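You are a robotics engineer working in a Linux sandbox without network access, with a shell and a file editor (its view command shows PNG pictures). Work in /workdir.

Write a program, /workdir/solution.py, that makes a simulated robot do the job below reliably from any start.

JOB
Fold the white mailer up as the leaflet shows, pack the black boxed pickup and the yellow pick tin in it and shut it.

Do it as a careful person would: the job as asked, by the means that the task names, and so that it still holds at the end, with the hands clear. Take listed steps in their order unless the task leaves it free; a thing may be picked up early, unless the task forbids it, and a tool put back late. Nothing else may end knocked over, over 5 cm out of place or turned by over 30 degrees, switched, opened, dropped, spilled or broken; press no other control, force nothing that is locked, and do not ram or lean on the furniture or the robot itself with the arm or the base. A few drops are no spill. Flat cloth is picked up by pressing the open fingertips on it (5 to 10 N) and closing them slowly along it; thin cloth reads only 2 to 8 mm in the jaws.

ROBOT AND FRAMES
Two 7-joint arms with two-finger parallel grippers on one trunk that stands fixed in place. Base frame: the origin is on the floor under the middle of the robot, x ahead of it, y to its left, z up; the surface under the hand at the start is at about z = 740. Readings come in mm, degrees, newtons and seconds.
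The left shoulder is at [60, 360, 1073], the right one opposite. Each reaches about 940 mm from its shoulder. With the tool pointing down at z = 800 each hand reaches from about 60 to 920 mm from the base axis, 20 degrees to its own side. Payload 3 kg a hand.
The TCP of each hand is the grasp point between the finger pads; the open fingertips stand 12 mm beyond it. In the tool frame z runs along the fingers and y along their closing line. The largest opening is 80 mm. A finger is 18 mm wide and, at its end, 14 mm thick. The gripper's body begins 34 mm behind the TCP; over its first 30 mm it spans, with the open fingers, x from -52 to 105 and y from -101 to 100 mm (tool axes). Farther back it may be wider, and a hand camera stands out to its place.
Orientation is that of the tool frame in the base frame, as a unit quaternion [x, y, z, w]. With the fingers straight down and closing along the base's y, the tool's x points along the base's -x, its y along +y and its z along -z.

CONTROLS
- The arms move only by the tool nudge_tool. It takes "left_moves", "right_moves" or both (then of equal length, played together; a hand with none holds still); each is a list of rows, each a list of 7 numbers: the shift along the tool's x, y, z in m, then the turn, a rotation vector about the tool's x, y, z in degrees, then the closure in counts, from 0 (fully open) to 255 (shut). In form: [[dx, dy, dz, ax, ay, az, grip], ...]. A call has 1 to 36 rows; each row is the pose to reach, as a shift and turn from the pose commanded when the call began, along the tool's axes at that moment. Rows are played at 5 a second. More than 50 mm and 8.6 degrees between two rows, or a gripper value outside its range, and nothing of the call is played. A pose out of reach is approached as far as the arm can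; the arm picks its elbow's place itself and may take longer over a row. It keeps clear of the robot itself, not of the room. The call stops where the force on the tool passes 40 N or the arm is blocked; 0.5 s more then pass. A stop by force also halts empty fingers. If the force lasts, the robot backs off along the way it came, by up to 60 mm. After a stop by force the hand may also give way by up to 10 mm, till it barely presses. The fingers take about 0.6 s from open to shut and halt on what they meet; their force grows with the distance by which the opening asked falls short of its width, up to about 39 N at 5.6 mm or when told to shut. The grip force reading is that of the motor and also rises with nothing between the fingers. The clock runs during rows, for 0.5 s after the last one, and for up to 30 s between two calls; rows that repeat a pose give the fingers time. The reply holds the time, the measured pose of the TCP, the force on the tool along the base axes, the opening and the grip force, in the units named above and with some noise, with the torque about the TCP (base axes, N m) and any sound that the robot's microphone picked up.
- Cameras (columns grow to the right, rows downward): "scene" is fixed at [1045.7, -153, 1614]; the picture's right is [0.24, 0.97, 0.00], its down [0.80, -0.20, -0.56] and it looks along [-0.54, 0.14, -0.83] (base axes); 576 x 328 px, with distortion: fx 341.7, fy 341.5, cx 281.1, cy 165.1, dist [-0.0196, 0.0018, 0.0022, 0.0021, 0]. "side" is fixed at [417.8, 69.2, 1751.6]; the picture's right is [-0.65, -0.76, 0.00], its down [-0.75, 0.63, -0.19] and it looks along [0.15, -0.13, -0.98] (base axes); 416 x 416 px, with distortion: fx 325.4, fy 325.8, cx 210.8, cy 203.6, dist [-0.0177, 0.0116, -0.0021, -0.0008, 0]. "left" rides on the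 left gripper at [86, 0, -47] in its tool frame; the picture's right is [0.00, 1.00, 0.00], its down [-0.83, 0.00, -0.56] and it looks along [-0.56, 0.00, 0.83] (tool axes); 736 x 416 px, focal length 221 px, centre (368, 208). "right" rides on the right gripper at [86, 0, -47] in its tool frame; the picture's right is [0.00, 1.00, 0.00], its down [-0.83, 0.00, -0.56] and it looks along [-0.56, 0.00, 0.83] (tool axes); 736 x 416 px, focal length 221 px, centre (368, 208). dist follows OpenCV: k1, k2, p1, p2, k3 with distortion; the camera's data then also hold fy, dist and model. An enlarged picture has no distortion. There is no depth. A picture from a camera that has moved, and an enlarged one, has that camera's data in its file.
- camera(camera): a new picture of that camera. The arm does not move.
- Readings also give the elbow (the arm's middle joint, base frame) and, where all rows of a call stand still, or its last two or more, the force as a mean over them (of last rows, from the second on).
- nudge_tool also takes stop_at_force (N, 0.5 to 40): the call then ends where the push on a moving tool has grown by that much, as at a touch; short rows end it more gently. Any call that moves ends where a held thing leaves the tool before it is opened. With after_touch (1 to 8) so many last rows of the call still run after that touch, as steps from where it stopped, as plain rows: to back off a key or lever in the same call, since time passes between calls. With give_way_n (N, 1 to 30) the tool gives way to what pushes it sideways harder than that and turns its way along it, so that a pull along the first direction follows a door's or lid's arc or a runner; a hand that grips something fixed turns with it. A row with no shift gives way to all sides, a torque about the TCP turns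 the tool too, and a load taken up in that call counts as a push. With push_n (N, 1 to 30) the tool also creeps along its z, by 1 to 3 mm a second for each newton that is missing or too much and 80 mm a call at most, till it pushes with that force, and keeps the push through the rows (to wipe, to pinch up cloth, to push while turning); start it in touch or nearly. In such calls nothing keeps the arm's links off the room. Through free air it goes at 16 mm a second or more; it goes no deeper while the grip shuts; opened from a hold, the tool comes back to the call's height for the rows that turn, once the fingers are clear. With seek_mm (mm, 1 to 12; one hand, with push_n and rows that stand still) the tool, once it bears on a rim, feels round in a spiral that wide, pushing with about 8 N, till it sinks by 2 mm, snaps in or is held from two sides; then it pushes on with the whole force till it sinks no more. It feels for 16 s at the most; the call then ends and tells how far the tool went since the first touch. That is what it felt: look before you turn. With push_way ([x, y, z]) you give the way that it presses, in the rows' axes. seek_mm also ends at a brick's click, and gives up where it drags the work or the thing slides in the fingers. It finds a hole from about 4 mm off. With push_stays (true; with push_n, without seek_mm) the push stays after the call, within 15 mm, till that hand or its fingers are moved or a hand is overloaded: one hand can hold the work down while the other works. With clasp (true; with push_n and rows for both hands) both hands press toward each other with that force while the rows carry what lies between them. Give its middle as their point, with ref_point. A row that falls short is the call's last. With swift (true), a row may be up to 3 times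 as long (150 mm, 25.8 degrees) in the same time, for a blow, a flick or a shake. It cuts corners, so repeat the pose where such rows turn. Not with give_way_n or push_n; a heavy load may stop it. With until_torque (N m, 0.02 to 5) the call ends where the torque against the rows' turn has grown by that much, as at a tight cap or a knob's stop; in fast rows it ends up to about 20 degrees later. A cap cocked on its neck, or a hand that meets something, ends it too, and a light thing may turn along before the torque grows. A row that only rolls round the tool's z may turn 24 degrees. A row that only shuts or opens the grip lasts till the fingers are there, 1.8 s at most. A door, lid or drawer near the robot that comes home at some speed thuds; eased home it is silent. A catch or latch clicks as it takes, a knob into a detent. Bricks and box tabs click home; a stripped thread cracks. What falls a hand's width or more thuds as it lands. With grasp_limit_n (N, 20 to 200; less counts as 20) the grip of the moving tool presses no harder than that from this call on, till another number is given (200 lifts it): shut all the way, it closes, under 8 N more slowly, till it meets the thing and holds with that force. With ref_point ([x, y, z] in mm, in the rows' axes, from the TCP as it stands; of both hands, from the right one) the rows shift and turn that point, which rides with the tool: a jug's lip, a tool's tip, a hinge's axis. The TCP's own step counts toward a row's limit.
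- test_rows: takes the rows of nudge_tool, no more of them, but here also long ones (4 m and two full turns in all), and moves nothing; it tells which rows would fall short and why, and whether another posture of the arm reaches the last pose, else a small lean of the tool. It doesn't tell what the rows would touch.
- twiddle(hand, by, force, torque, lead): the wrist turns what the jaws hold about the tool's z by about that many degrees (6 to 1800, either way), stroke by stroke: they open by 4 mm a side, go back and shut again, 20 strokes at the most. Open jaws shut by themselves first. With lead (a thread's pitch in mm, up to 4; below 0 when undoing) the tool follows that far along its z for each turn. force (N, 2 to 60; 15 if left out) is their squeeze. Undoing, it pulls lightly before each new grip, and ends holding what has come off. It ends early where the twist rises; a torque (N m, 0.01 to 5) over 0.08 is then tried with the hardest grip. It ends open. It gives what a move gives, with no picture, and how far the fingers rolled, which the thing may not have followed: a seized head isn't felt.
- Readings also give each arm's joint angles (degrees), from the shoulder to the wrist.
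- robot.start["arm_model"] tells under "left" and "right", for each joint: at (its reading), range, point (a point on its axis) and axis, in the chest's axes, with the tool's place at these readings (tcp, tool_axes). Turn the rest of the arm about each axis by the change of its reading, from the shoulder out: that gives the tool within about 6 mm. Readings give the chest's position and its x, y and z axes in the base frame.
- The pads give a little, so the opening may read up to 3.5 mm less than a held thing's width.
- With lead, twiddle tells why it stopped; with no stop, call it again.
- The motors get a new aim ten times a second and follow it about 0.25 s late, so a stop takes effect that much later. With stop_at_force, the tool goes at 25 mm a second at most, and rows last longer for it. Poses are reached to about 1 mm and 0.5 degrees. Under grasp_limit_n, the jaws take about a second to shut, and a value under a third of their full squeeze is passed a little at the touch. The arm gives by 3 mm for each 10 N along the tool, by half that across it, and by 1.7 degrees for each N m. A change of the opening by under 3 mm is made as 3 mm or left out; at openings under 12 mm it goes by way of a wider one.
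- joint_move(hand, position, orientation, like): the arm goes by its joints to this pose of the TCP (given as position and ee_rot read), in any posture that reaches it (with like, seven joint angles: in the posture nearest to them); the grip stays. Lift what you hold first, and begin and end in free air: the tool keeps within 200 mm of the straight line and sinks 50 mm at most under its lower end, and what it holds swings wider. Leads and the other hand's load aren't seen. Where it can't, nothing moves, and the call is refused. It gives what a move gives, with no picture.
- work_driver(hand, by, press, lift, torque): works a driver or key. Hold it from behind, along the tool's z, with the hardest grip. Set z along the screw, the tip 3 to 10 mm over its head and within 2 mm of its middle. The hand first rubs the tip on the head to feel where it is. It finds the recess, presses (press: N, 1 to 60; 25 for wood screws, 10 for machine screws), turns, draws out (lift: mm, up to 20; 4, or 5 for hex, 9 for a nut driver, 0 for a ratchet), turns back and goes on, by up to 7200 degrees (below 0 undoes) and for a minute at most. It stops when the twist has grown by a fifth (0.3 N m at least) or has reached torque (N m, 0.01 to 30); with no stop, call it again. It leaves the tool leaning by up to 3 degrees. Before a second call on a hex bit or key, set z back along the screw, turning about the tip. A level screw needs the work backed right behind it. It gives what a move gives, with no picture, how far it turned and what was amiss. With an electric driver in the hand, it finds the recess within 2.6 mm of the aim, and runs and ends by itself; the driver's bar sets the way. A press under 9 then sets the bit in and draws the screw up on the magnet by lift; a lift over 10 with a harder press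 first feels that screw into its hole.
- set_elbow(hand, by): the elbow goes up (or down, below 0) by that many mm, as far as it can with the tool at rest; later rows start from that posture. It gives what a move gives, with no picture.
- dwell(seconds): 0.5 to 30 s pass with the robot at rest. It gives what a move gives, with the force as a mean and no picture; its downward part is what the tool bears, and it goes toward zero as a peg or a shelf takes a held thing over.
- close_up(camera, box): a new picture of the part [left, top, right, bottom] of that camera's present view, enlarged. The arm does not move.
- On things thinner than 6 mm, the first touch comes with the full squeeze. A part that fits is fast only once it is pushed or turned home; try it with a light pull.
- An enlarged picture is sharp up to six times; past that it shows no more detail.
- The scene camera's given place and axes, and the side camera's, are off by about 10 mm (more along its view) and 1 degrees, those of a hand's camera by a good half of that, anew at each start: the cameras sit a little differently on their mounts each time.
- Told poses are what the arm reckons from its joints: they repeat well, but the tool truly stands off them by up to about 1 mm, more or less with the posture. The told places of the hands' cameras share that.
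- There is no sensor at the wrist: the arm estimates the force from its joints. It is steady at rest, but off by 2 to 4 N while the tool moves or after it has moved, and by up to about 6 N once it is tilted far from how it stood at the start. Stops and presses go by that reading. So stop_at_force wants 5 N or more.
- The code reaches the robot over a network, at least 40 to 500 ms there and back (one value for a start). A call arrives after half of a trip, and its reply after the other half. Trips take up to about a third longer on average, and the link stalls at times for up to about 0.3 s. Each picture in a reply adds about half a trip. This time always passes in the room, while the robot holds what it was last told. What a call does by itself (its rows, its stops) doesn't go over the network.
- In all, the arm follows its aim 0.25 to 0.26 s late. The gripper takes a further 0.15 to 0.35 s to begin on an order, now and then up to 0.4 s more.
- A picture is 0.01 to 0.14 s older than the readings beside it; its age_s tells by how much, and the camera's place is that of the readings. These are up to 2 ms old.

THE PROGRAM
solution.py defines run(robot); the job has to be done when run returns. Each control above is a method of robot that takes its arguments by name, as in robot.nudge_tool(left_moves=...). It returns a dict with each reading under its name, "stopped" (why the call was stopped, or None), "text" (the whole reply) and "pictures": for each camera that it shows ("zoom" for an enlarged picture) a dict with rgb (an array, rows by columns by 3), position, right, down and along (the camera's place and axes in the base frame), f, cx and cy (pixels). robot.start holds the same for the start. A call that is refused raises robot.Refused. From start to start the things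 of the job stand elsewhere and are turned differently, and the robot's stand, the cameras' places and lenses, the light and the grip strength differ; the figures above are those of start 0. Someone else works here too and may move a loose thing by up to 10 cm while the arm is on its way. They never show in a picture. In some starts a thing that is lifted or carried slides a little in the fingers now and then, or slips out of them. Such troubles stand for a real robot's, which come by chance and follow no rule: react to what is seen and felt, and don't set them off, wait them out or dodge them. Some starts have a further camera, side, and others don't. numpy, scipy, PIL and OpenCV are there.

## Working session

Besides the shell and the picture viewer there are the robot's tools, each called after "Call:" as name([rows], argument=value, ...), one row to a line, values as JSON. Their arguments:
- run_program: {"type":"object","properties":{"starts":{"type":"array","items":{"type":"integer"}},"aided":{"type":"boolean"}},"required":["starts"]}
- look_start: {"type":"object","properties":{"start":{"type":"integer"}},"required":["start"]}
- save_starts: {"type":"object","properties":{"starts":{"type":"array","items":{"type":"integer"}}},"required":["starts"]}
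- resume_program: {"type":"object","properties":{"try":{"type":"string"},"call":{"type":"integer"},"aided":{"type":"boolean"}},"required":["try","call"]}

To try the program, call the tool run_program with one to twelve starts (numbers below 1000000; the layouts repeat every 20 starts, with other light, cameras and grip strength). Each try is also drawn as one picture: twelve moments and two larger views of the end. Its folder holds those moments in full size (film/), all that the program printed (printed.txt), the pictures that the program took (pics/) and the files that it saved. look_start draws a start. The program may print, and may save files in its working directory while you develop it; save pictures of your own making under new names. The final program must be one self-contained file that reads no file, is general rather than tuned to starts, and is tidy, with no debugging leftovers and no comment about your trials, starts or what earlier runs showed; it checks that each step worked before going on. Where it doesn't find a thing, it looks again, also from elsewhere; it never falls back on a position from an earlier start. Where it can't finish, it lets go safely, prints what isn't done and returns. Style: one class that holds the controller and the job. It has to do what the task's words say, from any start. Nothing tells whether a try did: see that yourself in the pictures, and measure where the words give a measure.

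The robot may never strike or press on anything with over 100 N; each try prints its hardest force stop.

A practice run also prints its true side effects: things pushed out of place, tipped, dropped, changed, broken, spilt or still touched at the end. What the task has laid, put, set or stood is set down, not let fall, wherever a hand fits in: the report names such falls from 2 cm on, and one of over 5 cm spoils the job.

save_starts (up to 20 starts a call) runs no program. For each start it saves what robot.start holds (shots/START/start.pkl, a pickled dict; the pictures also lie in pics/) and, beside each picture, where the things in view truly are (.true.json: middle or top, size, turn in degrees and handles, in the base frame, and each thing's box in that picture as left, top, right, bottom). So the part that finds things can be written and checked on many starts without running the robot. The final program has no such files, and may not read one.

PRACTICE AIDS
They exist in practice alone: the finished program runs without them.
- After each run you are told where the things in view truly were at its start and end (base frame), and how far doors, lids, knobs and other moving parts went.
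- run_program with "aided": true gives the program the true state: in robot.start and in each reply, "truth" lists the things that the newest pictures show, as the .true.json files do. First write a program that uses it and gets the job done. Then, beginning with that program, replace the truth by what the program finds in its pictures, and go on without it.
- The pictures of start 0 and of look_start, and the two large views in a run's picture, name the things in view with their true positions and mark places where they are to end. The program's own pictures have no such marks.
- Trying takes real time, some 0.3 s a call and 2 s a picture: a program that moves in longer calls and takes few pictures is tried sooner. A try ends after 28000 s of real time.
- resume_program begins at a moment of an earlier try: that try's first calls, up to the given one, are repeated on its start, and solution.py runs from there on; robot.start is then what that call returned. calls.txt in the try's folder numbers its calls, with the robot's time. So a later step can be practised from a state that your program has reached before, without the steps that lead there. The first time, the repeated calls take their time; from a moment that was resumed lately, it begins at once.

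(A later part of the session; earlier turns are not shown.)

```bash
cd /workdir; cat dev/lib.py
```

```text
import numpy as np, cv2, time, pickle
from scipy.spatial.transform import Rotation as Rot
from scipy.optimize import least_squares
np.set_printoptions(precision=1,suppress=True,linewidth=160)
DRY=False; UP=np.array([0,0,1.]); TH=2.7; I=np.interp
H=('left','right'); OTHER={'left':'right','right':'left'}; SIDE={'left':-1,'right':1}; HANDOF={-1:'left',1:'right'}
def V(u,v,w=0): return np.array([u,v,w],float)
def unit(v): return np.asarray(v,float)/np.linalg.norm(v)
def cross(a,b): return np.array([a[1]*b[2]-a[2]*b[1],a[2]*b[0]-a[0]*b[2],a[0]*b[1]-a[1]*b[0]])
def sin(a): return np.sin(np.radians(a))
def cos(a): return np.cos(np.radians(a))
def rot(ax,deg): return cv2.Rodrigues(unit(ax)*np.radians(deg))[0]
def rotvec(R): return Rot.from_matrix(R).as_rotvec(degrees=True)
def lean(toward,deg): return rot(cross(UP,toward),deg)
def aim(x): return np.column_stack([unit(x),cross(-UP,unit(x)),-UP])
def counts(width): return float(np.clip(255*(1-width/80),0,255))
def corner(R,d,width=0):
    "point of the fingertips (tool axes) that leads along d"
    k=R.T@d; return np.array([8.7*np.clip(k[0]*30,-1,1),(13.5+width/2)*np.clip(k[1]*30,-1,1),11.6])
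class Arm:
    def __init__(s,side):
        s.side=side; y=360.*side
        s.pt=np.array([[60,y,1073],[60,y,1073],[60,y,1389],[142.5,y,1389],[60,y,1773],[60,y,1773],[-28,y,1880.]])
        s.ax=np.array([[0,0,-side],[0,1,0]]*3+[[0,0,-side]],float)
        s.tcp=np.array([-28,y,1980.]); s.rng=np.array([[-164,164],[-99,99],[-164,164],[6,174],[-164,164],[-33,179],[-209,119.]])
        L=np.linspace
        s.balls=[(3,L([142.5,y,1389],[60,y,1480],3),60),(4,L([60,y,1480],[60,y,1560],3),55),(4,L([60,y-side*60,1600],[60,y-side*85,1773],6),45),
                 (5,L([60,y,1773],[-28,y,1773],3),52),(5,L([-28,y,1735],[-28,y,1800],2),45),(6,L([-28,y,1830],[-28,y,1870],2),45)]
        s.rad=np.concatenate([[r]*len(p) for i,p,r in s.balls]); s.fore=np.concatenate([[i<5]*len(p) for i,p,r in s.balls])
    def fk(s,q,balls=False):
        R=np.eye(3); t=np.zeros(3); P=[]; A=[]; T=[]
        for pt,ax,a in zip(s.pt,s.ax,np.radians(q)):
            Ri=cv2.Rodrigues(ax*a)[0]; P.append(R@pt+t); A.append(R@ax); t=t+R@(pt-Ri@pt); R=R@Ri; T.append((R,t))
        if balls: return R@s.tcp+t,R,np.vstack([p@T[i][0].T+T[i][1] for i,p,r in s.balls])
        return R@s.tcp+t,R,np.array(P),np.array(A)
    def swivel(s,P):
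        d=unit(P[4]-P[0]); e=P[3]-P[0]; up=unit(UP-d*d[2]); out=cross(up,d)*s.side
        return np.degrees(np.arctan2(e@out,e@up))
    def step(s,q,p1,R1):
        for _ in range(3):
            p,R,P,A=s.fk(q); J=np.vstack([np.cross(A,p-P).T/1000,A.T*0.3])
            e=np.r_[(p1-p)/1000,0.3*cv2.Rodrigues(R1@R.T)[0].ravel()]
            if np.abs(e).max()<2e-4: break
            q=q+np.degrees(J.T@np.linalg.solve(J@J.T+1e-5*np.eye(6),e))
        return q
    def slack(s,q): return np.minimum(q-s.rng[:,0],s.rng[:,1]-q).min()
    def postures(s,p,R):
        "postures that reach a pose, from elbow up to elbow far out"
        az=np.degrees(np.arctan2(p[1]-s.pt[0,1],p[0]-60)); out=[]
        x0=s.pt[0]+V(500*cos(az),500*sin(az),-200); q=np.array([-az*s.side,20,0,125,0,35,0.]); a=s.fk(q)[:2]
        psi=np.degrees(np.arctan2(-R[1,0],-R[0,0])); q[6]=((psi-az)*s.side+225)%360-225; a=s.fk(q)[:2]
        for x in blend(a,(p,R),between(a,(p,R),80,20)): q=s.step(q,*x)
        q0=s.step(q,p,R)
        if np.linalg.norm(s.fk(q0)[0]-p)>2: return []
        for way in(1,-1):
            q=q0; prev=None
            for i in range(26):
                x,_,P,A=s.fk(q); sw=s.swivel(P); k=q.copy(); k[6]=(k[6]+225)%360-225
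                if not -30<sw<80 and i: break
                if s.slack(k)>3 and -30<sw<80 and (not out or min(np.abs(k-o).max() for o,_ in out)>9): out.append((k,sw))
                n=np.linalg.svd(np.vstack([np.cross(A,x-P).T/1000,A.T]))[2][-1]
                n*=np.sign(n@prev) if prev is not None else way*np.sign(n[0]); prev=n; q=s.step(q+14*n,p,R)
        return out
    def ik(s,p,R,swivel=10,margin=4):
        def f(q):
            x,Q,P,_=s.fk(q)
            return np.r_[x-p,4*rotvec(Q@R.T),0.03*(s.swivel(P)-swivel)]
        lo,hi=s.rng[:,0]+margin,s.rng[:,1]-margin
        az=np.degrees(np.arctan2(p[1]-s.pt[0,1],p[0]-60)); psi=np.degrees(np.arctan2(-R[1,0],-R[0,0]))
        q7=((psi-az)*s.side+225)%360-225; best=None
        for j5,j7 in((0,q7),(-50,q7+50),(50,q7-50),(-50,q7+410),(50,q7-410)):
            q=np.array([-az*s.side-swivel,25,swivel,135,j5,35,j7])
            r=least_squares(f,np.clip(q,lo+1,hi-1),bounds=(lo,hi),max_nfev=40,xtol=1e-4,ftol=1e-4)
            e=np.linalg.norm(r.fun[:6]); c=e*20+abs(r.fun[6])/0.03+0.3*abs(r.x[4])+2*np.maximum(0,25-np.minimum(r.x-lo,hi-r.x)).sum()
            if best is None or c<best[0]: best=(c,r.x,e)
            if c<25: break
        return best[1:]
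ARM={'left':Arm(1),'right':Arm(-1)}
HAND=np.array([[-20,20,-103,103,-100,-34],[-32,32,-100,100,-112,-85],[-53,-20,-18,18,-82,-42],[72,112,-15,15,-82,-46],[20,72,-10,10,-95,-70],[-40,40,-40,40,-260,-100],[-25,25,40,90,-155,-115]],float)
def boxes(width):
    w=width/2
    return np.vstack([HAND,[[-10,10,w,w+22,-34,-10],[-10,10,-w-22,-w,-34,-10],[-8.7,8.7,w,w+13.5,-10,11.6],[-8.7,8.7,-w-13.5,-w,-10,11.6]]])
_pts={}
def boxpts(width):
    if round(width) not in _pts:
        out=[]
        for b in boxes(round(width)):
            g=np.stack(np.meshgrid(*[np.linspace(b[2*i],b[2*i+1],max(2,int((b[2*i+1]-b[2*i])/16)+1)) for i in range(3)],indexing='ij'),-1).reshape(-1,3)
            out.append(g[(np.isclose(g,b[::2])|np.isclose(g,b[1::2])).sum(1)>=2])
        _pts[round(width)]=np.vstack(out)
    return _pts[round(width)]
def sdf(B,X):
    d=np.maximum(B[:,::2]-X[:,None],X[:,None]-B[:,1::2])
    return (np.linalg.norm(np.maximum(d,0),axis=2)+np.minimum(d.max(2),0)).min(1)
def gaps(q,width):
    "hand to hand, forearm to the other arm"
    F={h:ARM[h].fk(q[h],True) for h in H}; hh=fa=200
    if np.linalg.norm(F['left'][0]-F['right'][0])>520: return hh,fa
    for h in H:
        o=OTHER[h]; p,R,S=F[h]; po,Ro,So=F[o]; A=ARM[h]
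        hh=min(hh,sdf(boxes(width[o]),(boxpts(width[h])@R.T+p-po)@Ro).min())
        fa=min(fa,(sdf(HAND[:5],(S[A.fore]-po)@Ro)-A.rad[A.fore]).min()+10,(np.linalg.norm(S[A.fore][:,None]-So,axis=2)-A.rad[A.fore][:,None]-A.rad).min())
    return hh,fa
def follow(h,poses):
    "each posture at the first pose, carried through the others"
    A=ARM[h]; out=[]
    for q,sw in A.postures(*poses[0][:2]):
        qs=[q]; ok=True
        for a,b in zip(poses,poses[1:]):
            for x in blend(a,b,between(a,b,60,15)): q=A.step(q,*x)
            qs.append(q); ok&=np.linalg.norm(A.fk(q)[0]-b[0])<2
        if ok: out.append((min(A.slack(k) for k in qs),sw,qs,[A.fk(k,True) for k in qs]))
    return out
def fore(a,b):
    A=ARM['left']; m=999
    for (p,R,S),(po,Ro,So) in((a,b),(b,a)):
        m=min(m,(sdf(HAND[:5],(S[A.fore]-po)@Ro)-A.rad[A.fore]).min()+10,(np.linalg.norm(S[A.fore][:,None]-So,axis=2)-A.rad[A.fore][:,None]-A.rad).min())
    return m
def rate(option,others):
    slack,sw,qs,F=option; gap=min(fore(x,others[i if len(others)==len(F) else -1]) for i,x in enumerate(F))
    return min(gap-25,3*(slack-4),45)-0.1*abs(sw-20)
def mirror(poly,su=1,sv=1): return [(su*u,sv*v) for u,v in poly]
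def both(half): return half+mirror(half[::-1],-1)
def bothv(half): return half+mirror(half[::-1],1,-1)
EAR=[(85,57),(130.5,57),(134.5,61),(134.5,96),(110,109),(85,111)]
PANELS={'base':(None,0,V(0,0),both([(88,-54),(88,54)])),
 'FW':('base',54,V(0,-1),both([(0,-102),(7.4,-105.1),(10.5,-112.5),(85.2,-112.5),(85.2,-54)])),
 'BW':('base',54,V(0,1),both([(85.2,54),(85.2,113)])),
 'lid':('BW',113,V(0,1),both([(77.4,113),(77.4,217)])),
 'TF':('lid',217,V(0,1),both([(72.3,217),(72.3,245),(69,257.5),(59.8,266.7),(47.3,270)]))}
for sg,c in((-1,'L'),(1,'R')):
    e=V(sg,0)
    PANELS.update({c+'FE':('FW',85,e,mirror(EAR,sg,-1)),c+'BE':('BW',85,e,mirror(EAR,sg)),
     c+'LW':('lid',77.4,e,mirror([(77.4,114),(88,116),(100,125),(110,135),(126.5,158),(126.5,193),(77.4,210)],sg)),
     c+'OW':('base',88,e,mirror(bothv([(88,55.3),(147.3,55.3)]),sg)),c+'WT':(c+'OW',147.3,e,mirror(bothv([(147.3,51.3),(154.3,51.3)]),sg)),
     c+'IW':(c+'WT',154.3,e,mirror(bothv([(154.3,51.3),(210.7,48.3)]),sg))})
def frames(angle):
    T={'base':(np.eye(3),np.zeros(3))}
    for k,(par,d,e,poly) in PANELS.items():
        if par: R,t=T[par]; M=rot(cross(e,UP),angle.get(k,0)); o=d*e+UP*TH/2; T[k]=(R@M,t+R@(o-M@o))
    return T
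def fill(poly,step=9):
    P=np.array(poly,float); out=[np.linspace(a,b,int(np.linalg.norm(b-a)/step*1.5)+2)[:-1] for a,b in zip(P,np.roll(P,-1,0))]
    g=np.stack(np.meshgrid(*[np.arange(P[:,i].min()+step/2,P[:,i].max(),step*1.5) for i in(0,1)]),-1).reshape(-1,2)
    out.append(g[[cv2.pointPolygonTest(P.astype(np.float32),tuple(x),False)>0 for x in g]].reshape(-1,2))
    X=np.vstack(out); return np.c_[X,np.full(len(X),TH/2)]
DOTS={k:fill(v[3]) for k,v in PANELS.items()}
def cloud(angle,skip=()):
    T=frames(angle); return np.vstack([DOTS[k]@T[k][0].T+T[k][1] for k in PANELS if k not in skip])
def between(a,b,step=45,astep=8):
    rv=rotvec(a[1].T@b[1]); return int(max(1,np.ceil(np.linalg.norm(b[0]-a[0])/step-1e-6),np.ceil(np.linalg.norm(rv)/astep-1e-6)))
def blend(a,b,n):
    rv=np.radians(rotvec(a[1].T@b[1]))
    return [(a[0]+(b[0]-a[0])*f,a[1]@cv2.Rodrigues(rv*f)[0]) for f in np.arange(1,n+1)/n]
class Rig:
    soft=False; stops=0
    def __init__(s,robot):
        s.r=robot; s.T={}; s.angle={}; s.take(robot.start)
        if 'left_position' not in s.last: s.take(robot.dwell(seconds=0.5))
        s.cmd={h:s.pose(h) for h in H}; s.grip={h:counts(s.last[h+'_width']) if s.last[h+'_width']>4 else 255 for h in H}; s.held=set()
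    def take(s,r):
        s.last={**getattr(s,'last',{}),**r}
        if r.get('truth'): s.pivots={}
        for t in r.get('truth',[]):
            k=t['name'].replace('white mailer ',''); s.T[k]=t
            if 'now' in t: k=''.join(w[0] for w in k.split()).upper() if k!='lid' else k; s.angle[k]=t['now']; s.pivots[k]=t['pivot']
        return r
    def pose(s,h): return np.array(s.last[h+'_position'],float),Rot.from_quat(s.last[h+'_ee_rot']).as_matrix()
    def F(s,h): return np.array(s.last[h+'_force'])
    def Q(s,h): return np.array(s.last[h+'_joint angles'],float)
    def q(s,h): return '%s sw=%.0f'%(s.Q(h).round(),ARM[h].swivel(ARM[h].fk(s.Q(h))[2]))
    def width(s): return {h:80*(1-s.grip[h]/255) for h in H}
    def an(s): return ' '.join('%s=%.0f'%(k,v) if abs(v)>10 else '%s=%.1f'%(k,v) for k,v in sorted(s.angle.items()) if abs(v)>0.45)
    def play(s,step=45,astep=8,left=None,right=None,**kw):
        W={h:w for h,w in(('left',left),('right',right)) if w}; P={h:[] for h in W}; at={h:s.cmd[h] for h in W}
        for i in range(len(next(iter(W.values())))):
            to={h:(np.array(w[i][0],float),at[h][1] if w[i][1] is None else w[i][1]) for h,w in W.items()}
            n=max(between(at[h],to[h],step,astep) for h in W)
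            for h,w in W.items():
                if len(w[i])>2 and w[i][2] is not None: s.grip[h]=w[i][2]
                P[h]+=[(*x,s.grip[h]) for x in blend(at[h],to[h],n)]
            at=to
        low=min((boxpts(s.width()[h])@R[2]).min()+p[2] for h in P for p,R,g in P[h])-740
        if low<(-14 if step<=3 or 'push_n' in kw else min(0.5,min((boxpts(s.width()[h])@s.cmd[h][1][2]).min()+s.cmd[h][0][2]-740.1 for h in P))): raise RuntimeError('too low %.1f'%low)
        N=len(P[h]); k=0; q={h:s.Q(h) for h in H}; worst=np.array([200.,200,200])
        for i in range(N):
            for h in P: q[h]=ARM[h].step(q[h],*P[h][i][:2])
            if i%2==0 or i==N-1: worst=np.minimum(worst,[*gaps(q,s.width()),min(ARM[h].slack(q[h]) for h in P)])
        if (worst<[5,25,3]).any(): print('TIGHT hands %.0f forearm %.0f joints %.0f'%tuple(worst),*[(h,s.Rb.T@(P[h][-1][0]-s.c)) for h in P])
        if worst[0]<-3 and not DRY: raise RuntimeError('hands would collide')
        while k<N:
            args={}; m=min(36,N-k)
            for h in P:
                for j in range(m):
                    if np.linalg.norm(rotvec(s.cmd[h][1].T@P[h][k+j][1]))>150: m=j; break
            for h in P:
                p0,R0=s.cmd[h]
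                args[h+'_moves']=[[*map(float,R0.T@(p-p0)/1000),*map(float,rotvec(R0.T@R)),g] for p,R,g in P[h][k:k+m]]
            s.take(s.r.nudge_tool(**args,**kw)); k+=m
            short=[l for l in s.last['text'].split('\n') if 'out of reach' in l]
            if short: print('SHORT',short[0][-90:],s.q('left'),s.q('right')); raise RuntimeError('short')
            why=s.last['stopped']
            if why and 'as much as was asked' not in why:
                s.soft or print('STOP',why[:110])
                s.stops+=1
                if not kw.get('stop_at_force') and not s.soft: raise RuntimeError('stop')
            for h in P: s.cmd[h]=s.pose(h) if why or 'push_n' in kw else P[h][k-1][:2]
            if why: break
        return s.last
    def mv(s,h,way,**kw): return s.play(**{h:way},**kw)
    def pic(s,name,cam,box=None):
        if DRY: return
        r=s.take(s.r.close_up(camera=cam,box=box) if box else s.r.camera(camera=cam))
        pic=r['pictures']['zoom' if box else cam]
        if name: cv2.imwrite(name+'.png',pic['rgb'][:,:,::-1])
        return pic
    def zoom(s,name,cam='scene',at=V(0,20,50),half=170):
        if DRY: return
        p=s.pic(None,cam); d=s.c+s.Rb@at-p['position']; z=d@p['along']; x,y,r=p['cx']+p['f']*(d@p['right'])/z,p['cy']+p['f']*(d@p['down'])/z,p['f']*half/z
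        hh,ww=p['rgb'].shape[:2]
        return s.pic(name,cam,[int(max(0,x-r*1.3)),int(max(0,y-r)),int(min(ww,x+r*1.3)),int(min(hh,y+r))])
    def setbox(s):
        if DRY and hasattr(s,'c'): return
        t=s.T['white mailer']; i=s.T.get('inside'); s.c=np.array([*t['centre'][:2],740.]); s.Rb=rot(UP,t['yaw'])
        T=frames(s.angle); A=[V(0,0)]; B=[s.c]
        for k,p in s.pivots.items():
            par,d,e,_=PANELS[k]
            if k[1:]!='LW': A.append(T[par][0]@(d*e+V(0,{'FE':-83.5,'BE':83.5}.get(k[1:],0),TH/2))+T[par][1]); B.append(p)
        if len(A)>5 and not t['tilt']:
            A=np.array(A)@[1,1j,0]; B=np.array(B)@[1,1j,0]; z=np.vdot(A-A.mean(),B-B.mean()); z/=abs(z); c=B.mean()-z*A.mean()
            s.c=V(c.real,c.imag,740); s.Rb=rot(UP,np.degrees(np.angle(z)))
    def W(s,pt,R,off=(0,0,11.6),grip=None):
        R=s.Rb@R; return (s.c+s.Rb@np.asarray(pt,float)-R@np.array(off,float),R,grip)
    def loc(s,h,off=(0,0,11.6)):
        p,R=s.pose(h); return s.Rb.T@(p+R@np.array(off,float)-s.c)
    def log(s,t,h,off=(0,0,11.6)):
        if DRY: return
        m=s.T['white mailer']; o=OTHER[h]
        print(t,s.loc(h,off),'F',s.Rb.T@s.F(h),s.an(),'| H%.0f'%s.F(o)[2],'| d',(s.Rb.T@(np.array(m['centre'])-s.c)).round(),m['yaw'],m['tilt'] or '')
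    def station(s,h): return np.array([min(s.c[0]+150,620),s.c[1]-300*SIDE[h],860.])
    def route(s,h,q,width,away,back=False):
        "a clear way from posture q to the station; with back, one that also leads back to q"
        A=ARM[h]; p,R=A.fk(q)[:2]; st=s.station(h); X=cloud(s.angle)@s.Rb.T+s.c; X=X[X[:,2]>748]; B=boxes(width)
        Q={OTHER[h]:s.Q(OTHER[h])}; W={**s.width(),h:width}; best=None; a=p+s.Rb@away
        for rise in(90,45,150,230,300):
            for side in(V(0,0),V(0,-SIDE[h]*120),V(max(0,st[0]-a[0]),0),s.Rb@V(SIDE[h]*120,0),s.Rb@V(SIDE[h]*80,-80),s.Rb@V(SIDE[h]*200,0),s.Rb@V(SIDE[h]*300,0)):
                b=np.array([a[0],a[1],max(a[2],740+rise)]); c=b+side
                way=[a,b,c,np.array([st[0],st[1],max(c[2],st[2])]),st]; k=q; cost=0
                path=[z for x,y in zip([p]+way,way) for z,_ in blend((x,R),(y,R),between((x,R),(y,R),30))]
                for z in path:
                    k=Q[h]=A.step(k,z,R); hh,fa=gaps(Q,W); far=np.clip(np.linalg.norm(z-p)/60,0,1)
                    card=sdf(B,(X-z)@R).min() if len(X) and z[2]<1000 else 99
                    cost=max(cost,far*-min(hh-10*far,fa-30,2*(A.slack(k)-4),card-8*far+2))
                    if best and cost>=best[0]: break
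                else:
                    for e in(-1.5,1.5)*back:
                        j=k+e*np.array([1,0,-1,0,0,0,0])
                        for z in path[::-1]+[p]: j=A.step(j,z,R)
                        cost=max(cost,np.abs(j-q).max()-8)
                    if best is None or cost<best[0]: best=(cost,way,k)
                if best[0]<=0.5: return best
        if not back: print('ROUTE',h,'%.0f'%best[0],s.Rb.T@(p-s.c))
        return best
    def park(s,h,away=V(0,0)):
        if h in s.held: s.let(h)
        score,way,q=s.route(h,s.Q(h),s.width()[h],away); s.mv(h,[(x,None) for x in way])
    def enter(s,h,poses,**kw): return s.choose([(h,poses)],**kw)
    def choose(s,ways,away=V(0,0),partner=()):
        "bring a hand to the first pose of one of the ways, in a posture that suits the rest and what the other hand does meanwhile"
        options=[]; jobs={}
        for i,(h,poses) in enumerate(ways):
            o=OTHER[h]
            if partner and o not in jobs: jobs[o]=[follow(o,x) for x in partner]
            for a in follow(h,poses):
                if partner: mark=min(max([rate(x,a[3][-1:]) for x in job],default=-99) for job in jobs[o])+0.3*min(3*(a[0]-4),45)-0.1*abs(a[1]-20)
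                else: mark=rate(a,[ARM[o].fk(s.Q(o),True)])
                options.append((mark-0.01*abs(poses[0][0][1]+200*SIDE[h]),i,a))
        if not options: raise RuntimeError('no posture')
        best=None
        for mark,i,a in sorted(options,key=lambda x:-x[0])[:6]:
            if best and mark<best[0]: break
            h,poses=ways[i]; cost,way,q=s.route(h,a[2][0],80*(1-poses[0][2]/255),away,True)
            if best is None or mark-3*cost>best[0]: best=(mark-3*cost,i,a,way,q)
        mark,i,a,way,q=best; h,poses=ways[i]; p,R,g=poses[0]; print('enter',i,h,'mark %.0f slack %.0f sw %.0f'%(mark,a[0],a[1]))
        s.take(s.r.joint_move(hand=h,position=[float(x) for x in way[-1]],orientation=[float(x) for x in Rot.from_matrix(R).as_quat()],like=[float(x) for x in q]))
        s.cmd[h]=(way[-1],R); s.mv(h,[(x,R,g) for x in way[-2::-1]+[p]])
        if np.abs(s.Q(h)-a[2][0]).max()>8: print('POSTURE',s.Q(h).round(),a[2][0].round())
        return i
    def home(s):
        for h in H:
            p,R=s.cmd[h]
            if p[2]>950: s.mv(h,[(s.station(h)+UP*(p[2]-860),R),(s.station(h),R)])
            else: s.park(h)
    def hold(s,h,n=15,rows=3,way=-UP):
        R=s.cmd[h][1]
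        s.take(s.r.nudge_tool(**{h+'_moves':[[0,0,0,0,0,0,s.grip[h]]]*rows},push_n=n,push_stays=True,push_way=[float(x) for x in R.T@unit(way)]))
        s.cmd[h]=s.pose(h); s.held.add(h)
    def let(s,h,up=14):
        p,R=s.cmd[h]; s.mv(h,[(p+up*UP,R)]*3,step=5); s.cmd[h]=s.pose(h); s.held.discard(h)
def print(*a):
    with open('log.txt','a') as f: f.write(' '.join(str(x) for x in a)+'\n')
```

```bash
cd /workdir; cat dev/ops.py; cat dev/mk.sh dev/pr.sh dev/dry.py
```

```text
class O(Rig):
    probe=()
    def press(s,h,pt,R,width,n=13,enter=True,**kw):
        off=V(0,0,11.6); g=counts(width)
        if enter: s.enter(h,[s.W(pt+10*UP,R,off,g)],**kw)
        else: s.mv(h,[s.W(pt+10*UP,R,off,g)])
        s.mv(h,[s.W(pt-2*UP,R,off,g)],step=1.4,stop_at_force=6)
        s.hold(h,n); s.log('press',h,off)
    def things(s):
        return [(np.array([*s.T[k]['centre'][:2],740.]),rot(UP,s.T[k]['yaw']),np.array(d)) for k,d in(('black boxed pickup',[[-44,44,-20,20,-9,9.]]),('yellow pick tin',[[-23,23,-23,23,-9,9.]])) if k in s.T]
    def drag(s,way,n=8):
        "slide the blank through poses (middle, turn), a hand on each side flap"
        P={}
        for h in H:
            g=SIDE[h]; ways=[(h,[(c+Rb@V(170*g,0,TH+11.6+8*(i==0)),Rb@aim(x),255) for i,(c,Rb) in enumerate(way)]) for x in(V(g,0),V(0,1),V(0,-1))]
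            P[h]=ways[s.choose(ways)][1]
            s.mv(h,[(P[h][0][0]-10*UP,*P[h][0][1:])],step=1.4,stop_at_force=5)
            dz=(s.pose(h)[0][2]-P[h][1][0][2])*UP; P[h]=[(p+dz,R,g) for p,R,g in P[h][1:]+P[h][-1:]]
        s.play(**P,step=6,astep=3,push_n=n)
        s.c,s.Rb=way[-1]; s.log('drag',h)
        s.play(**{h:[(s.cmd[h][0]+14*UP,None)]*3 for h in H},step=5)
        for h in H: s.cmd[h]=s.pose(h); s.park(h)
    def square(s,dx=0):
        X=cloud({}); yaw0=np.degrees(np.arctan2(s.Rb[1,0],s.Rb[0,0])); near=(X@s.Rb.T)[:,0].min()+s.c[0]; far=(X@s.Rb.T)[:,0].max()+s.c[0]; best=None
        for y in np.arange(-200,121,10.):
            for bend in(1,0.5,2):
                way=[]; gap=[]
                for t in np.linspace(0,1,7):
                    R=rot(UP,yaw0+(-90-yaw0)*t); Y=X@R.T
                    c=V(min(near+dx*t-Y[:,0].min(),far+max(dx,0)*t-Y[:,0].max()),s.c[1]+(y-s.c[1])*t**bend,740); way.append((c,R))
                    gap.append(min([sdf(B,(Y+c-p)@Q).min() for p,Q,B in s.things()],default=99))
                mark=min(min(gap[1:])+30,gap[-1],60)-0.1*abs(y+20)-0.02*abs(y-s.c[1])-abs(bend-1)
                if best is None or mark>best[0]: best=(mark,way,gap)
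        print('square',best[1][-1][0],np.array(best[2]).round(),'near %.0f far %.0f'%(near,far))
        s.drag(best[1])
    def curl(s,key,o,e,L,turn,d=12,press=21,want=5):
        "one finger holds the card at the crease through o, the other raises the flap of length L"
        L=L*cos(s.angle.get(key,0)); W1=L+d-13; W0=W1+10; W2=W1-3.8; off=lambda w:V(0,-sg*(w/2+13.5),11.6); a0=-np.degrees(2.3/W1); a1=a0+1.7*press*W1/2000
        T=lambda pt,phi,w,g=None:s.W(pt+13.5*sin(max(0,-phi))*UP,lean(-e,phi)@aim(sg*cross(UP,e)),off(w),counts(g or w))
        P0=o-(d+5.5)*e+TH*UP; ways=[]
        for sg in(1,-1): ways+=[(h,[T(P0+8*UP,0,W0),T(P0,turn,W0)]) for h in H]
        i=s.choose(ways); h=ways[i][0]; sg=(1,-1)[i//2]; s.soft=True
        for attempt in range(6):
            P=P0.copy(); s.mv(h,[T(P+8*UP,0,W0)]*2); f0=s.F(h)[2]; n0=s.stops; a=4
            s.mv(h,[T(P-2*UP,0,W0)],step=1.4,stop_at_force=5)
            P[2]=s.loc(h,off(W0))[2]; P1=P+5*e
            s.mv(h,[T(P-1*UP,a0*.8,W0)]*2+[T(P-1*UP,a0*.8,W0,W1)]*5,step=2)
            s.mv(h,[T(P1-5*UP,a1,W1)]*3,step=1.5); P1=P1-5*np.clip(press/max(s.F(h)[2]-f0,1),0.8,2.2)*UP; P2=P1+1.9*e; w1=s.last[h+'_width']
            s.mv(h,[T(P1,a1,W1)]*2+[T(P1,a1,W1,W2)]*5,step=1.5); g=s.last[h+'_grip_force']; t='g%.0f dw%.1f F%.0f'%(g,w1-s.last[h+'_width'],s.F(h)[2]-f0)
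            if s.stops==n0 and (g>=7 or DRY):
                s.mv(h,[T(P2,2,W2)],astep=1.3)
                for x in s.probe:
                    if s.stops>n0: t+=' !'; break
                    s.mv(h,[T(P2,x,W2)],astep=2.5); F=s.Rb.T@s.F(h); t+=' %d:%.1f/%.0f/%.0f,%.0f/%.1f'%(x,s.angle.get(key,0),s.last[h+'_grip_force'],F@e,F[2],s.loc(h,V(0,sg*s.last[h+'_width']/2,11.6))[2]-P[2]+TH-L*sin(s.angle.get(key,0))); a=x*.45
                    if s.angle.get(key,0)<2: break
                if s.stops==n0 and not s.probe: s.mv(h,[T(P2,turn,W2)]*2,astep=2.5); s.wait(5); a=turn*.45; t+=' top %s g%.0f'%(s.an(),s.last[h+'_grip_force'])
            P2[2]=P[2]
            if s.stops==n0: s.mv(h,[T(P2-3*UP,a,W2)],step=2.5,astep=3)
            s.mv(h,[T(P2+3*UP,a,W2)]+[T(P2+3*UP,a,W2,W2+10)]*4+[T(P2+22*UP,a,W2,W2+10)],step=4,astep=3)
            s.look(); s.expect(**{key:s.angle.get(key,0)*.6+14}); print('curl',key,t,'stops',s.stops-n0,'rest',s.angle.get(key))
            if s.angle.get(key,0)>=want: break
        s.soft=False; s.park(h)
    def curls(s):
        s.curl('TF',V(0,217),V(0,1),53,26)
        s.curl('TF',V(0,217),V(0,1),53,28,12,17,18)
        for g,c in((-1,'L'),(1,'R')): s.curl(c+'IW',V(154.3*g,0),V(g,0),56.4,31,4.5,19)
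    def arc(s,Q,n,o,R0,a,over,tilt=0,push=0):
        "shut fingers against the flap (crease through o, outward n, edge point Q) turned by a"
        M=rot(cross(n,UP),a); hinge=o+UP*TH/2; E=hinge+M@(Q-hinge); d=M@n
        R=lean(n,tilt)@R0; off=corner(R0,-n); half=8.7 if abs(off[0])>1 else 13.5
        f=-R[:,2]; out=I(a,[15,60],[1,0])*d-I(a,[15,60],[0,1])*(M@UP)
        pt=E-over*(f if a<90-tilt else d)-push*unit(out)
        pt=pt+f*max(0,2.2+2*half*sin(max(tilt,0))-pt[2])
        return s.W(pt,R,off,255)
    def sweep(s,h,f,stops,a0,L,off):
        for a in stops:
            s.mv(h,[f(x) for x in np.linspace(a0,a,int(abs(a-a0)*np.pi/180*L/(4 if a0<20 else 8))+2)[1:]]+[f(a)]*2); a0=a
            s.log('arc%d'%a,h,off)
    def look(s,cam='scene'):
        if DRY: return s.setbox()
        P={}
        for cam in('scene','left','right'): s.pic(None,cam); P.update(s.pivots)
        s.pivots=P; s.setbox()
    def wait(s,t): s.take(s.r.dwell(seconds=t))
    def clear(s,name,f,A,angles,skip):
        if not DRY: return
        out=[]
        for a in A:
            p,R,g=f(a); best=(99,''); T=frames({**s.angle,**angles(a)})
            for k in PANELS:
                X=((DOTS[k]@T[k][0].T+T[k][1])@s.Rb.T+s.c-p)@R; B=boxes(80*(1-g/255))
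                best=min(best,(sdf(B[:-4] if k in skip else B,X).min()-TH/2,k))
            out.append('%d:%.0f%s'%(a,*best))
        print('clear',name,*out)
    def expect(s,**a):
        if DRY: s.angle.update(a)
    def point(s,key,u,v,w=0): R,t=frames(s.angle)[key]; return R@V(u,v,w)+t
    def chain(b,key):
        "the tuck's edge and slope with the crease of key at a, the other creases strained by a push on that edge"
        k=np.array([11.8,11.8,10.8,10]); L=np.array([108,59,104,53.]); G=np.array([.2,.066,.1,.032]); rest=np.array([0]+[b.angle.get(x,0) for x in('BW','lid','TF')]); m=int(key=='BW')
        def f(a,load=1):
            th=rest.copy(); th[m]=a
            for _ in range(12):
                t=np.cumsum(th); z=np.r_[0,np.cumsum(L*np.exp(1j*np.radians(t)))]; mid=(z[1:]+z[:-1]).real/2
                weight=np.array([G[i:]@(mid[i:]-z[i].real) for i in range(4)])
                arm=(np.conj(z[-1]-z[:-1])*np.exp(1j*np.radians(max(165,t[-1]+75)))).imag
                M=arm*(k[m]*min(a-rest[m],14.4)*load+weight[m]*min(1,a-rest[m]))/arm[m]-weight*min(1,a-rest[m])
                th[m+1:]=(th+rest+np.clip(M/k,-9,14))[m+1:]/2
            return V(0,z[-1].real-54,z[-1].imag+TH/2),t[-1]
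        return f,rest[m]
    push=2.5
    def swing(b,key,u):
        at,a0=b.chain(key); n=V(0,1); R0=aim(-n); off=corner(R0,-n); over=at(a0)[0][2]-1.8
        def f(a,load=1,out=0):
            E,t=at(a,load); d=V(0,cos(t),sin(t)); o=I(t,[70,100],[over,max(over,22)])
            return b.W(E+V(u,0)-o*(UP if t<90 else d)+(out-I(E[2],[25,80,130],[b.push,0.5,-0.5] if key=='BW' else [b.push,2,2]))*n,R0,off,255)
        return f,a0,off
    def stroke(b,h,f,stops,a0,off,**kw):
        for a in stops:
            A=[a0]
            while A[-1]!=a: d=I(A[-1],[0,15,25],[0.35,0.8,2.5]); A.append(A[-1]+np.clip(a-A[-1],-d,d) if abs(a-A[-1])>d else a)
            b.mv(h,[f(x,**kw) for x in A[1:]]+[f(a,**kw)]*2); a0=a
            b.log('arc%d'%a,h,off)
    def front1(b,hh):
        b.look(); h=OTHER[hh]; g=SIDE[h]; f,a0,off=b.swing('FW',30*g); way=[f(0,out=8)]+[f(a) for a in(15,30,45)]
        b.press(hh,V(-35*g,-72,TH),aim(V(0,-1)),50,n=13,partner=[way])
        b.enter(h,way); b.mv(h,[f(0)]*3,step=2); b.log('in',h,off)
        b.stroke(h,f,[7,25,48],0,off); b.wait(6); b.stroke(h,f,[16],48,off,load=0,out=4); b.expect(FW=22)
        b.mv(h,[f(14,load=0,out=20)],step=8)
        b.park(h); b.park(hh)
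    def b2(b,g): return b.swing('BW',-30*g)[0]
    def f2(b,g):
        n=V(0,-1); o=V(0,-54); R0=aim(V(g,0)); Q=V(-62*g,-112.5)
        return lambda a,out=0:b.arc(Q,n,o,R0,a,I(a,[12,30,70,110,165],[11,12,9,11,12]),I(a,[12,25,45,90,130],[0,12,15,5,18]),2-out)
    def side_hold(b,hh):
        b.look(); g=SIDE[hh]; f=b.b2(-g); a0=b.angle.get('BW',0)
        b.press(hh,V(188*g,0,TH),aim(V(g,0)),68,n=15,partner=[[f(a) for a in(a0,70,100,140)],[b.f2(-g)(a) for a in(12,90,140)]])
    def back2(b,hh):
        h=OTHER[hh]; g=SIDE[h]; f,a0,off=b.swing('BW',-30*g)
        b.enter(h,[f(a0,out=8)]+[f(a) for a in(40,70,100,140)]); b.mv(h,[f(a0)]*3,step=2); b.log('in',h,off)
        b.stroke(h,f,[a0+8,a0+25,90,138],a0,off)
        b.wait(12); b.stroke(h,f,[62],138,off,load=0,out=3); b.expect(BW=77,lid=6)
        b.park(h,away=V(0,10,30))
    def front2(b,hh):
        h=OTHER[hh]; g=SIDE[h]; n=V(0,-1); off=corner(aim(V(g,0)),-n); f=b.f2(g); a0=b.angle['FW']; assert a0>12
        b.enter(h,[f(a0,7)]+[f(a) for a in(90,140)])
        b.mv(h,[f(a0)]*2,step=2); b.log('in',h,off)
        b.sweep(h,f,[48,90,142],a0,58,off); b.wait(12); b.sweep(h,f,[65],142,58,off); b.expect(FW=80)
        b.park(h,away=V(0,-10))
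    def earpose(b,key):
        g=1 if key[0]=='R' else -1; e=1 if key[1]=='B' else -1; wall=key[1]+'W'; a0=b.angle[wall]; width=46 if e>0 else 80
        def f(a,out=0):
            M,t=frames({wall:a0+4*cos(a),key:a})[key]; r=I(a,[0,40,100,145],[44,42,38,36]); C=M@V(g*(85+r),e*(54+I(a,[90,140],[27,32])))+t; d=M[:,2]
            if e>0: yaw=I(a,[5,85],[0,90]); x=V(g*cos(yaw),-sin(yaw)); R=lean(x,I(a,[0,25,70,130],[25,24,15,19]))@aim(x); sg=np.sign(R[:,1]@V(g,1))
            else: R=aim(V(0,-1)); sg=-g*np.sign(R[0,1])
            k=R.T@d; half=8.7*abs(k[0])+6.75*abs(k[1])
            return b.W(C-d*(half+out),R,V(0,sg*(width/2+6.75),11.6),counts(width))
        return f
    def ear(b,key,top=145):
        h=HANDOF[1 if key[0]=='R' else -1]; f=b.earpose(key); wall=key[1]+'W'; a0=b.angle[wall]; off=V(0,0,11.6)
        b.clear(key,f,[0,20,45,70,90,120,top],lambda a:{key:a,wall:a0+4*cos(a)},[key])
        b.enter(h,[f(0,5)]+[f(a) for a in(45,90,top)],away=V(25*SIDE[h],0)); a0=0
        for a in(20,50,90,top): b.mv(h,[f(x) for x in np.linspace(a0,a,(a-a0)//5+1)[1:]]+[f(a)]); a0=a; b.log('ear%d'%a,h)
        b.wait(8); b.mv(h,[f(x,2) for x in np.linspace(top,75,8)]); b.expect(**{key:86}); b.log('back',h)
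        b.park(h,away=V(12*SIDE[h],-25*(key[1]=='B')))
    def ears(b,hh):
        c='R' if hh=='left' else 'L'; b.look(); b.ear(c+'BE'); b.look(); b.ear(c+'FE')
    def hold2(b,hh):
        b.look(); g=SIDE[hh]; c='R' if hh=='left' else 'L'
        b.press(hh,V(188*g,0,TH),aim(V(g,0)),68,n=18,partner=[[b.earpose(c+k)(a) for a in(0,45,90,145)] for k in('BE','FE')])
    def rollpose(b,g):
        c='R' if g>0 else 'L'; rest=np.array([b.angle.get(c+k,0) for k in('OW','WT','IW')]); R=aim(V(0,-1)); sg=-g*np.sign(R[0,1]); L=np.array([59.3,7,56.4])
        def bends(a): return np.array([min(a,90),0,0])+np.r_[0,rest[1:]+np.array([8,7])*min(a/14,1)]*(1-max(a-90,0)/165)+np.array([0,90,90])*max(a-90,0)/165
        def at(a):
            t=np.cumsum(bends(a)); z=88+1.35j+(L*np.exp(1j*np.radians(t))).sum(); return V(g*z.real,3,z.imag),t[-1]
        over=at(0)[0][2]-1.8
        def f(a,out=0):
            E,t=at(a); d=V(g*cos(t),0,sin(t)); n=V(-g*sin(t),0,cos(t)); o=I(t,[60,100,180,250],[over,20,24,14])
            pt=E-o*(UP if t<90 else d)-n*I(t,[60,90],[0,1.35])+V(g,0)*(out-I(E[2],[25,70],[2,0])*(t<90))
            return b.W(pt+V(g,0)*6.75*I(t,[170,190],[1,-1]),R,V(0,sg*46.75,11.6),0)
        return f,lambda a:dict(zip((c+'OW',c+'WT',c+'IW'),bends(a))),V(0,sg*46.75,11.6)
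    def roll(b,hh):
        h=OTHER[hh]; g=SIDE[h]; b.look(); f,angles,off=b.rollpose(g); way=[f(0,8)]+[f(a) for a in(45,90,170,255)]
        R=aim(V(-g,0)); v=-54-40*cos(b.angle['FW']); T=lambda v,w,width:b.W(V(-56*g,v,w),R,grip=counts(width))
        b.enter(hh,[T(v,75,36),T(v,36,36)],partner=[way]); b.mv(hh,[T(v,36,36),T(-54,36,36),T(-54,36,36)],step=10)
        b.mv(hh,[T(-54,36,0)]*6); b.hold(hh,10); b.log('pinch %.1f'%b.last[hh+'_width'],hh); b.expect(FW=90)
        b.clear('roll',f,[0,45,90,130,170,210,255],angles,angles(0))
        b.enter(h,way); b.mv(h,[f(0)]*3,step=2); b.log('in',h,off); a0=0
        for a in(14,45,90,130,170,210,235,250):
            b.mv(h,[f(x) for x in np.linspace(a0,a,(a-a0)//(1 if a<20 else 3)+1)[1:]]+[f(a)]); a0=a; b.log('roll%d'%a,h,off)
            if a in(90,170,235): b.zoom('roll%d_%d'%(g,a),half=110)
        p,R,_=f(250); T=lambda width:b.W(V(g*(76.5+width/2) if width>16 else g*84.5,3,18),b.Rb.T@R,grip=counts(width))
        b.mv(h,[T(x) for x in(80,70,60,50,40,30,22,16)]+[T(16)]*2); b.log('near %.1f g%.0f'%(b.last[h+'_width'],b.last[h+'_grip_force']),h)
        b.mv(h,[T(0)]*6); b.log('click %.1f %s'%(b.last[h+'_width'],[l for l in b.last['text'].split('\n') if 'lick' in l or 'ound' in l]),h)
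        b.mv(h,[(*T(0)[:2],counts(40))]*5); b.expect(**angles(255)); b.log('open',h); b.park(h)
        b.mv(hh,[(*b.pose(hh),counts(30))]*5); b.park(hh)
#!/bin/bash
cd /workdir; cat dev/lib.py dev/ops.py - > solution.py; python3 -m py_compile solution.py
#!/bin/bash
# usage: pr.sh [n runs] [width]
for d in $(ls -d /workdir/runs/* | tail -${1:-1}); do echo "== $d"; cut -c1-${2:-200} $d/log.txt; done
"fake robot: python3 dev/dry.py [starts]; runs solution.py kinematically"
import sys,os,pickle,json,glob,numpy as np
os.chdir('/workdir'); G={}; exec(open('solution.py').read(),G); G['DRY']=True; Rot=G['Rot']; ARM=G['ARM']
class Fake:
    dry=True
    def __init__(s,n):
        d=pickle.load(open(f'shots/{n}/start.pkl','rb')); s.q={h:np.array(d[h+'_joint angles']) for h in ARM}; s.w={h:80 for h in ARM}; s.t=0; s.n=0
        s.cmd={h:ARM[h].fk(s.q[h])[:2] for h in ARM}
        s.start={**s.read(),'truth':[t for f in glob.glob(f'shots/{n}/pics/*.true.json') for t in json.load(open(f))['things']]}
    def read(s):
        r={'time':s.t,'stopped':None,'text':''}; s.n+=1
        for h in ARM:
            p,R=ARM[h].fk(s.q[h])[:2]; r.update({h+'_position':p,h+'_ee_rot':Rot.from_matrix(R).as_quat(),h+'_force':[0,0,0],h+'_width':s.w[h],h+'_joint angles':s.q[h],h+'_grip_force':0})
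        return r
    def nudge_tool(s,**kw):
        for h in ARM:
            p0,R0=s.cmd[h]
            for r in kw.get(h+'_moves',[]):
                s.cmd[h]=(p0+R0@np.array(r[:3])*1000,R0@Rot.from_rotvec(r[3:6],degrees=True).as_matrix()); s.q[h]=ARM[h].step(s.q[h],*s.cmd[h]); s.w[h]=80*(1-r[6]/255); s.t+=.2
        s.t+=.7; return s.read()
    def joint_move(s,hand,position,orientation,like):
        s.cmd[hand]=(np.array(position),Rot.from_quat(orientation).as_matrix()); s.q[hand]=ARM[hand].step(np.array(like),*s.cmd[hand]); s.t+=4; return s.read()
    def dwell(s,seconds): return s.read()
for n in map(int,sys.argv[1:] or range(20)):
    out=[]; G['print']=lambda *a:out.append(' '.join(str(x) for x in a)); f=Fake(n)
    try: G['run'](f)
    except RuntimeError as e: out.append('FAIL %s'%e)
    if 'Q' in os.environ: out=[x for x in out if (x+' x').split()[0].isupper() or 'mark -' in x or x.startswith(os.environ['Q'])]
    print(n,'t=%.0f calls=%d'%(f.t,f.n),*['\n   '+x[:150] for x in out[:int(os.environ.get('N',8))]],len(out))
```

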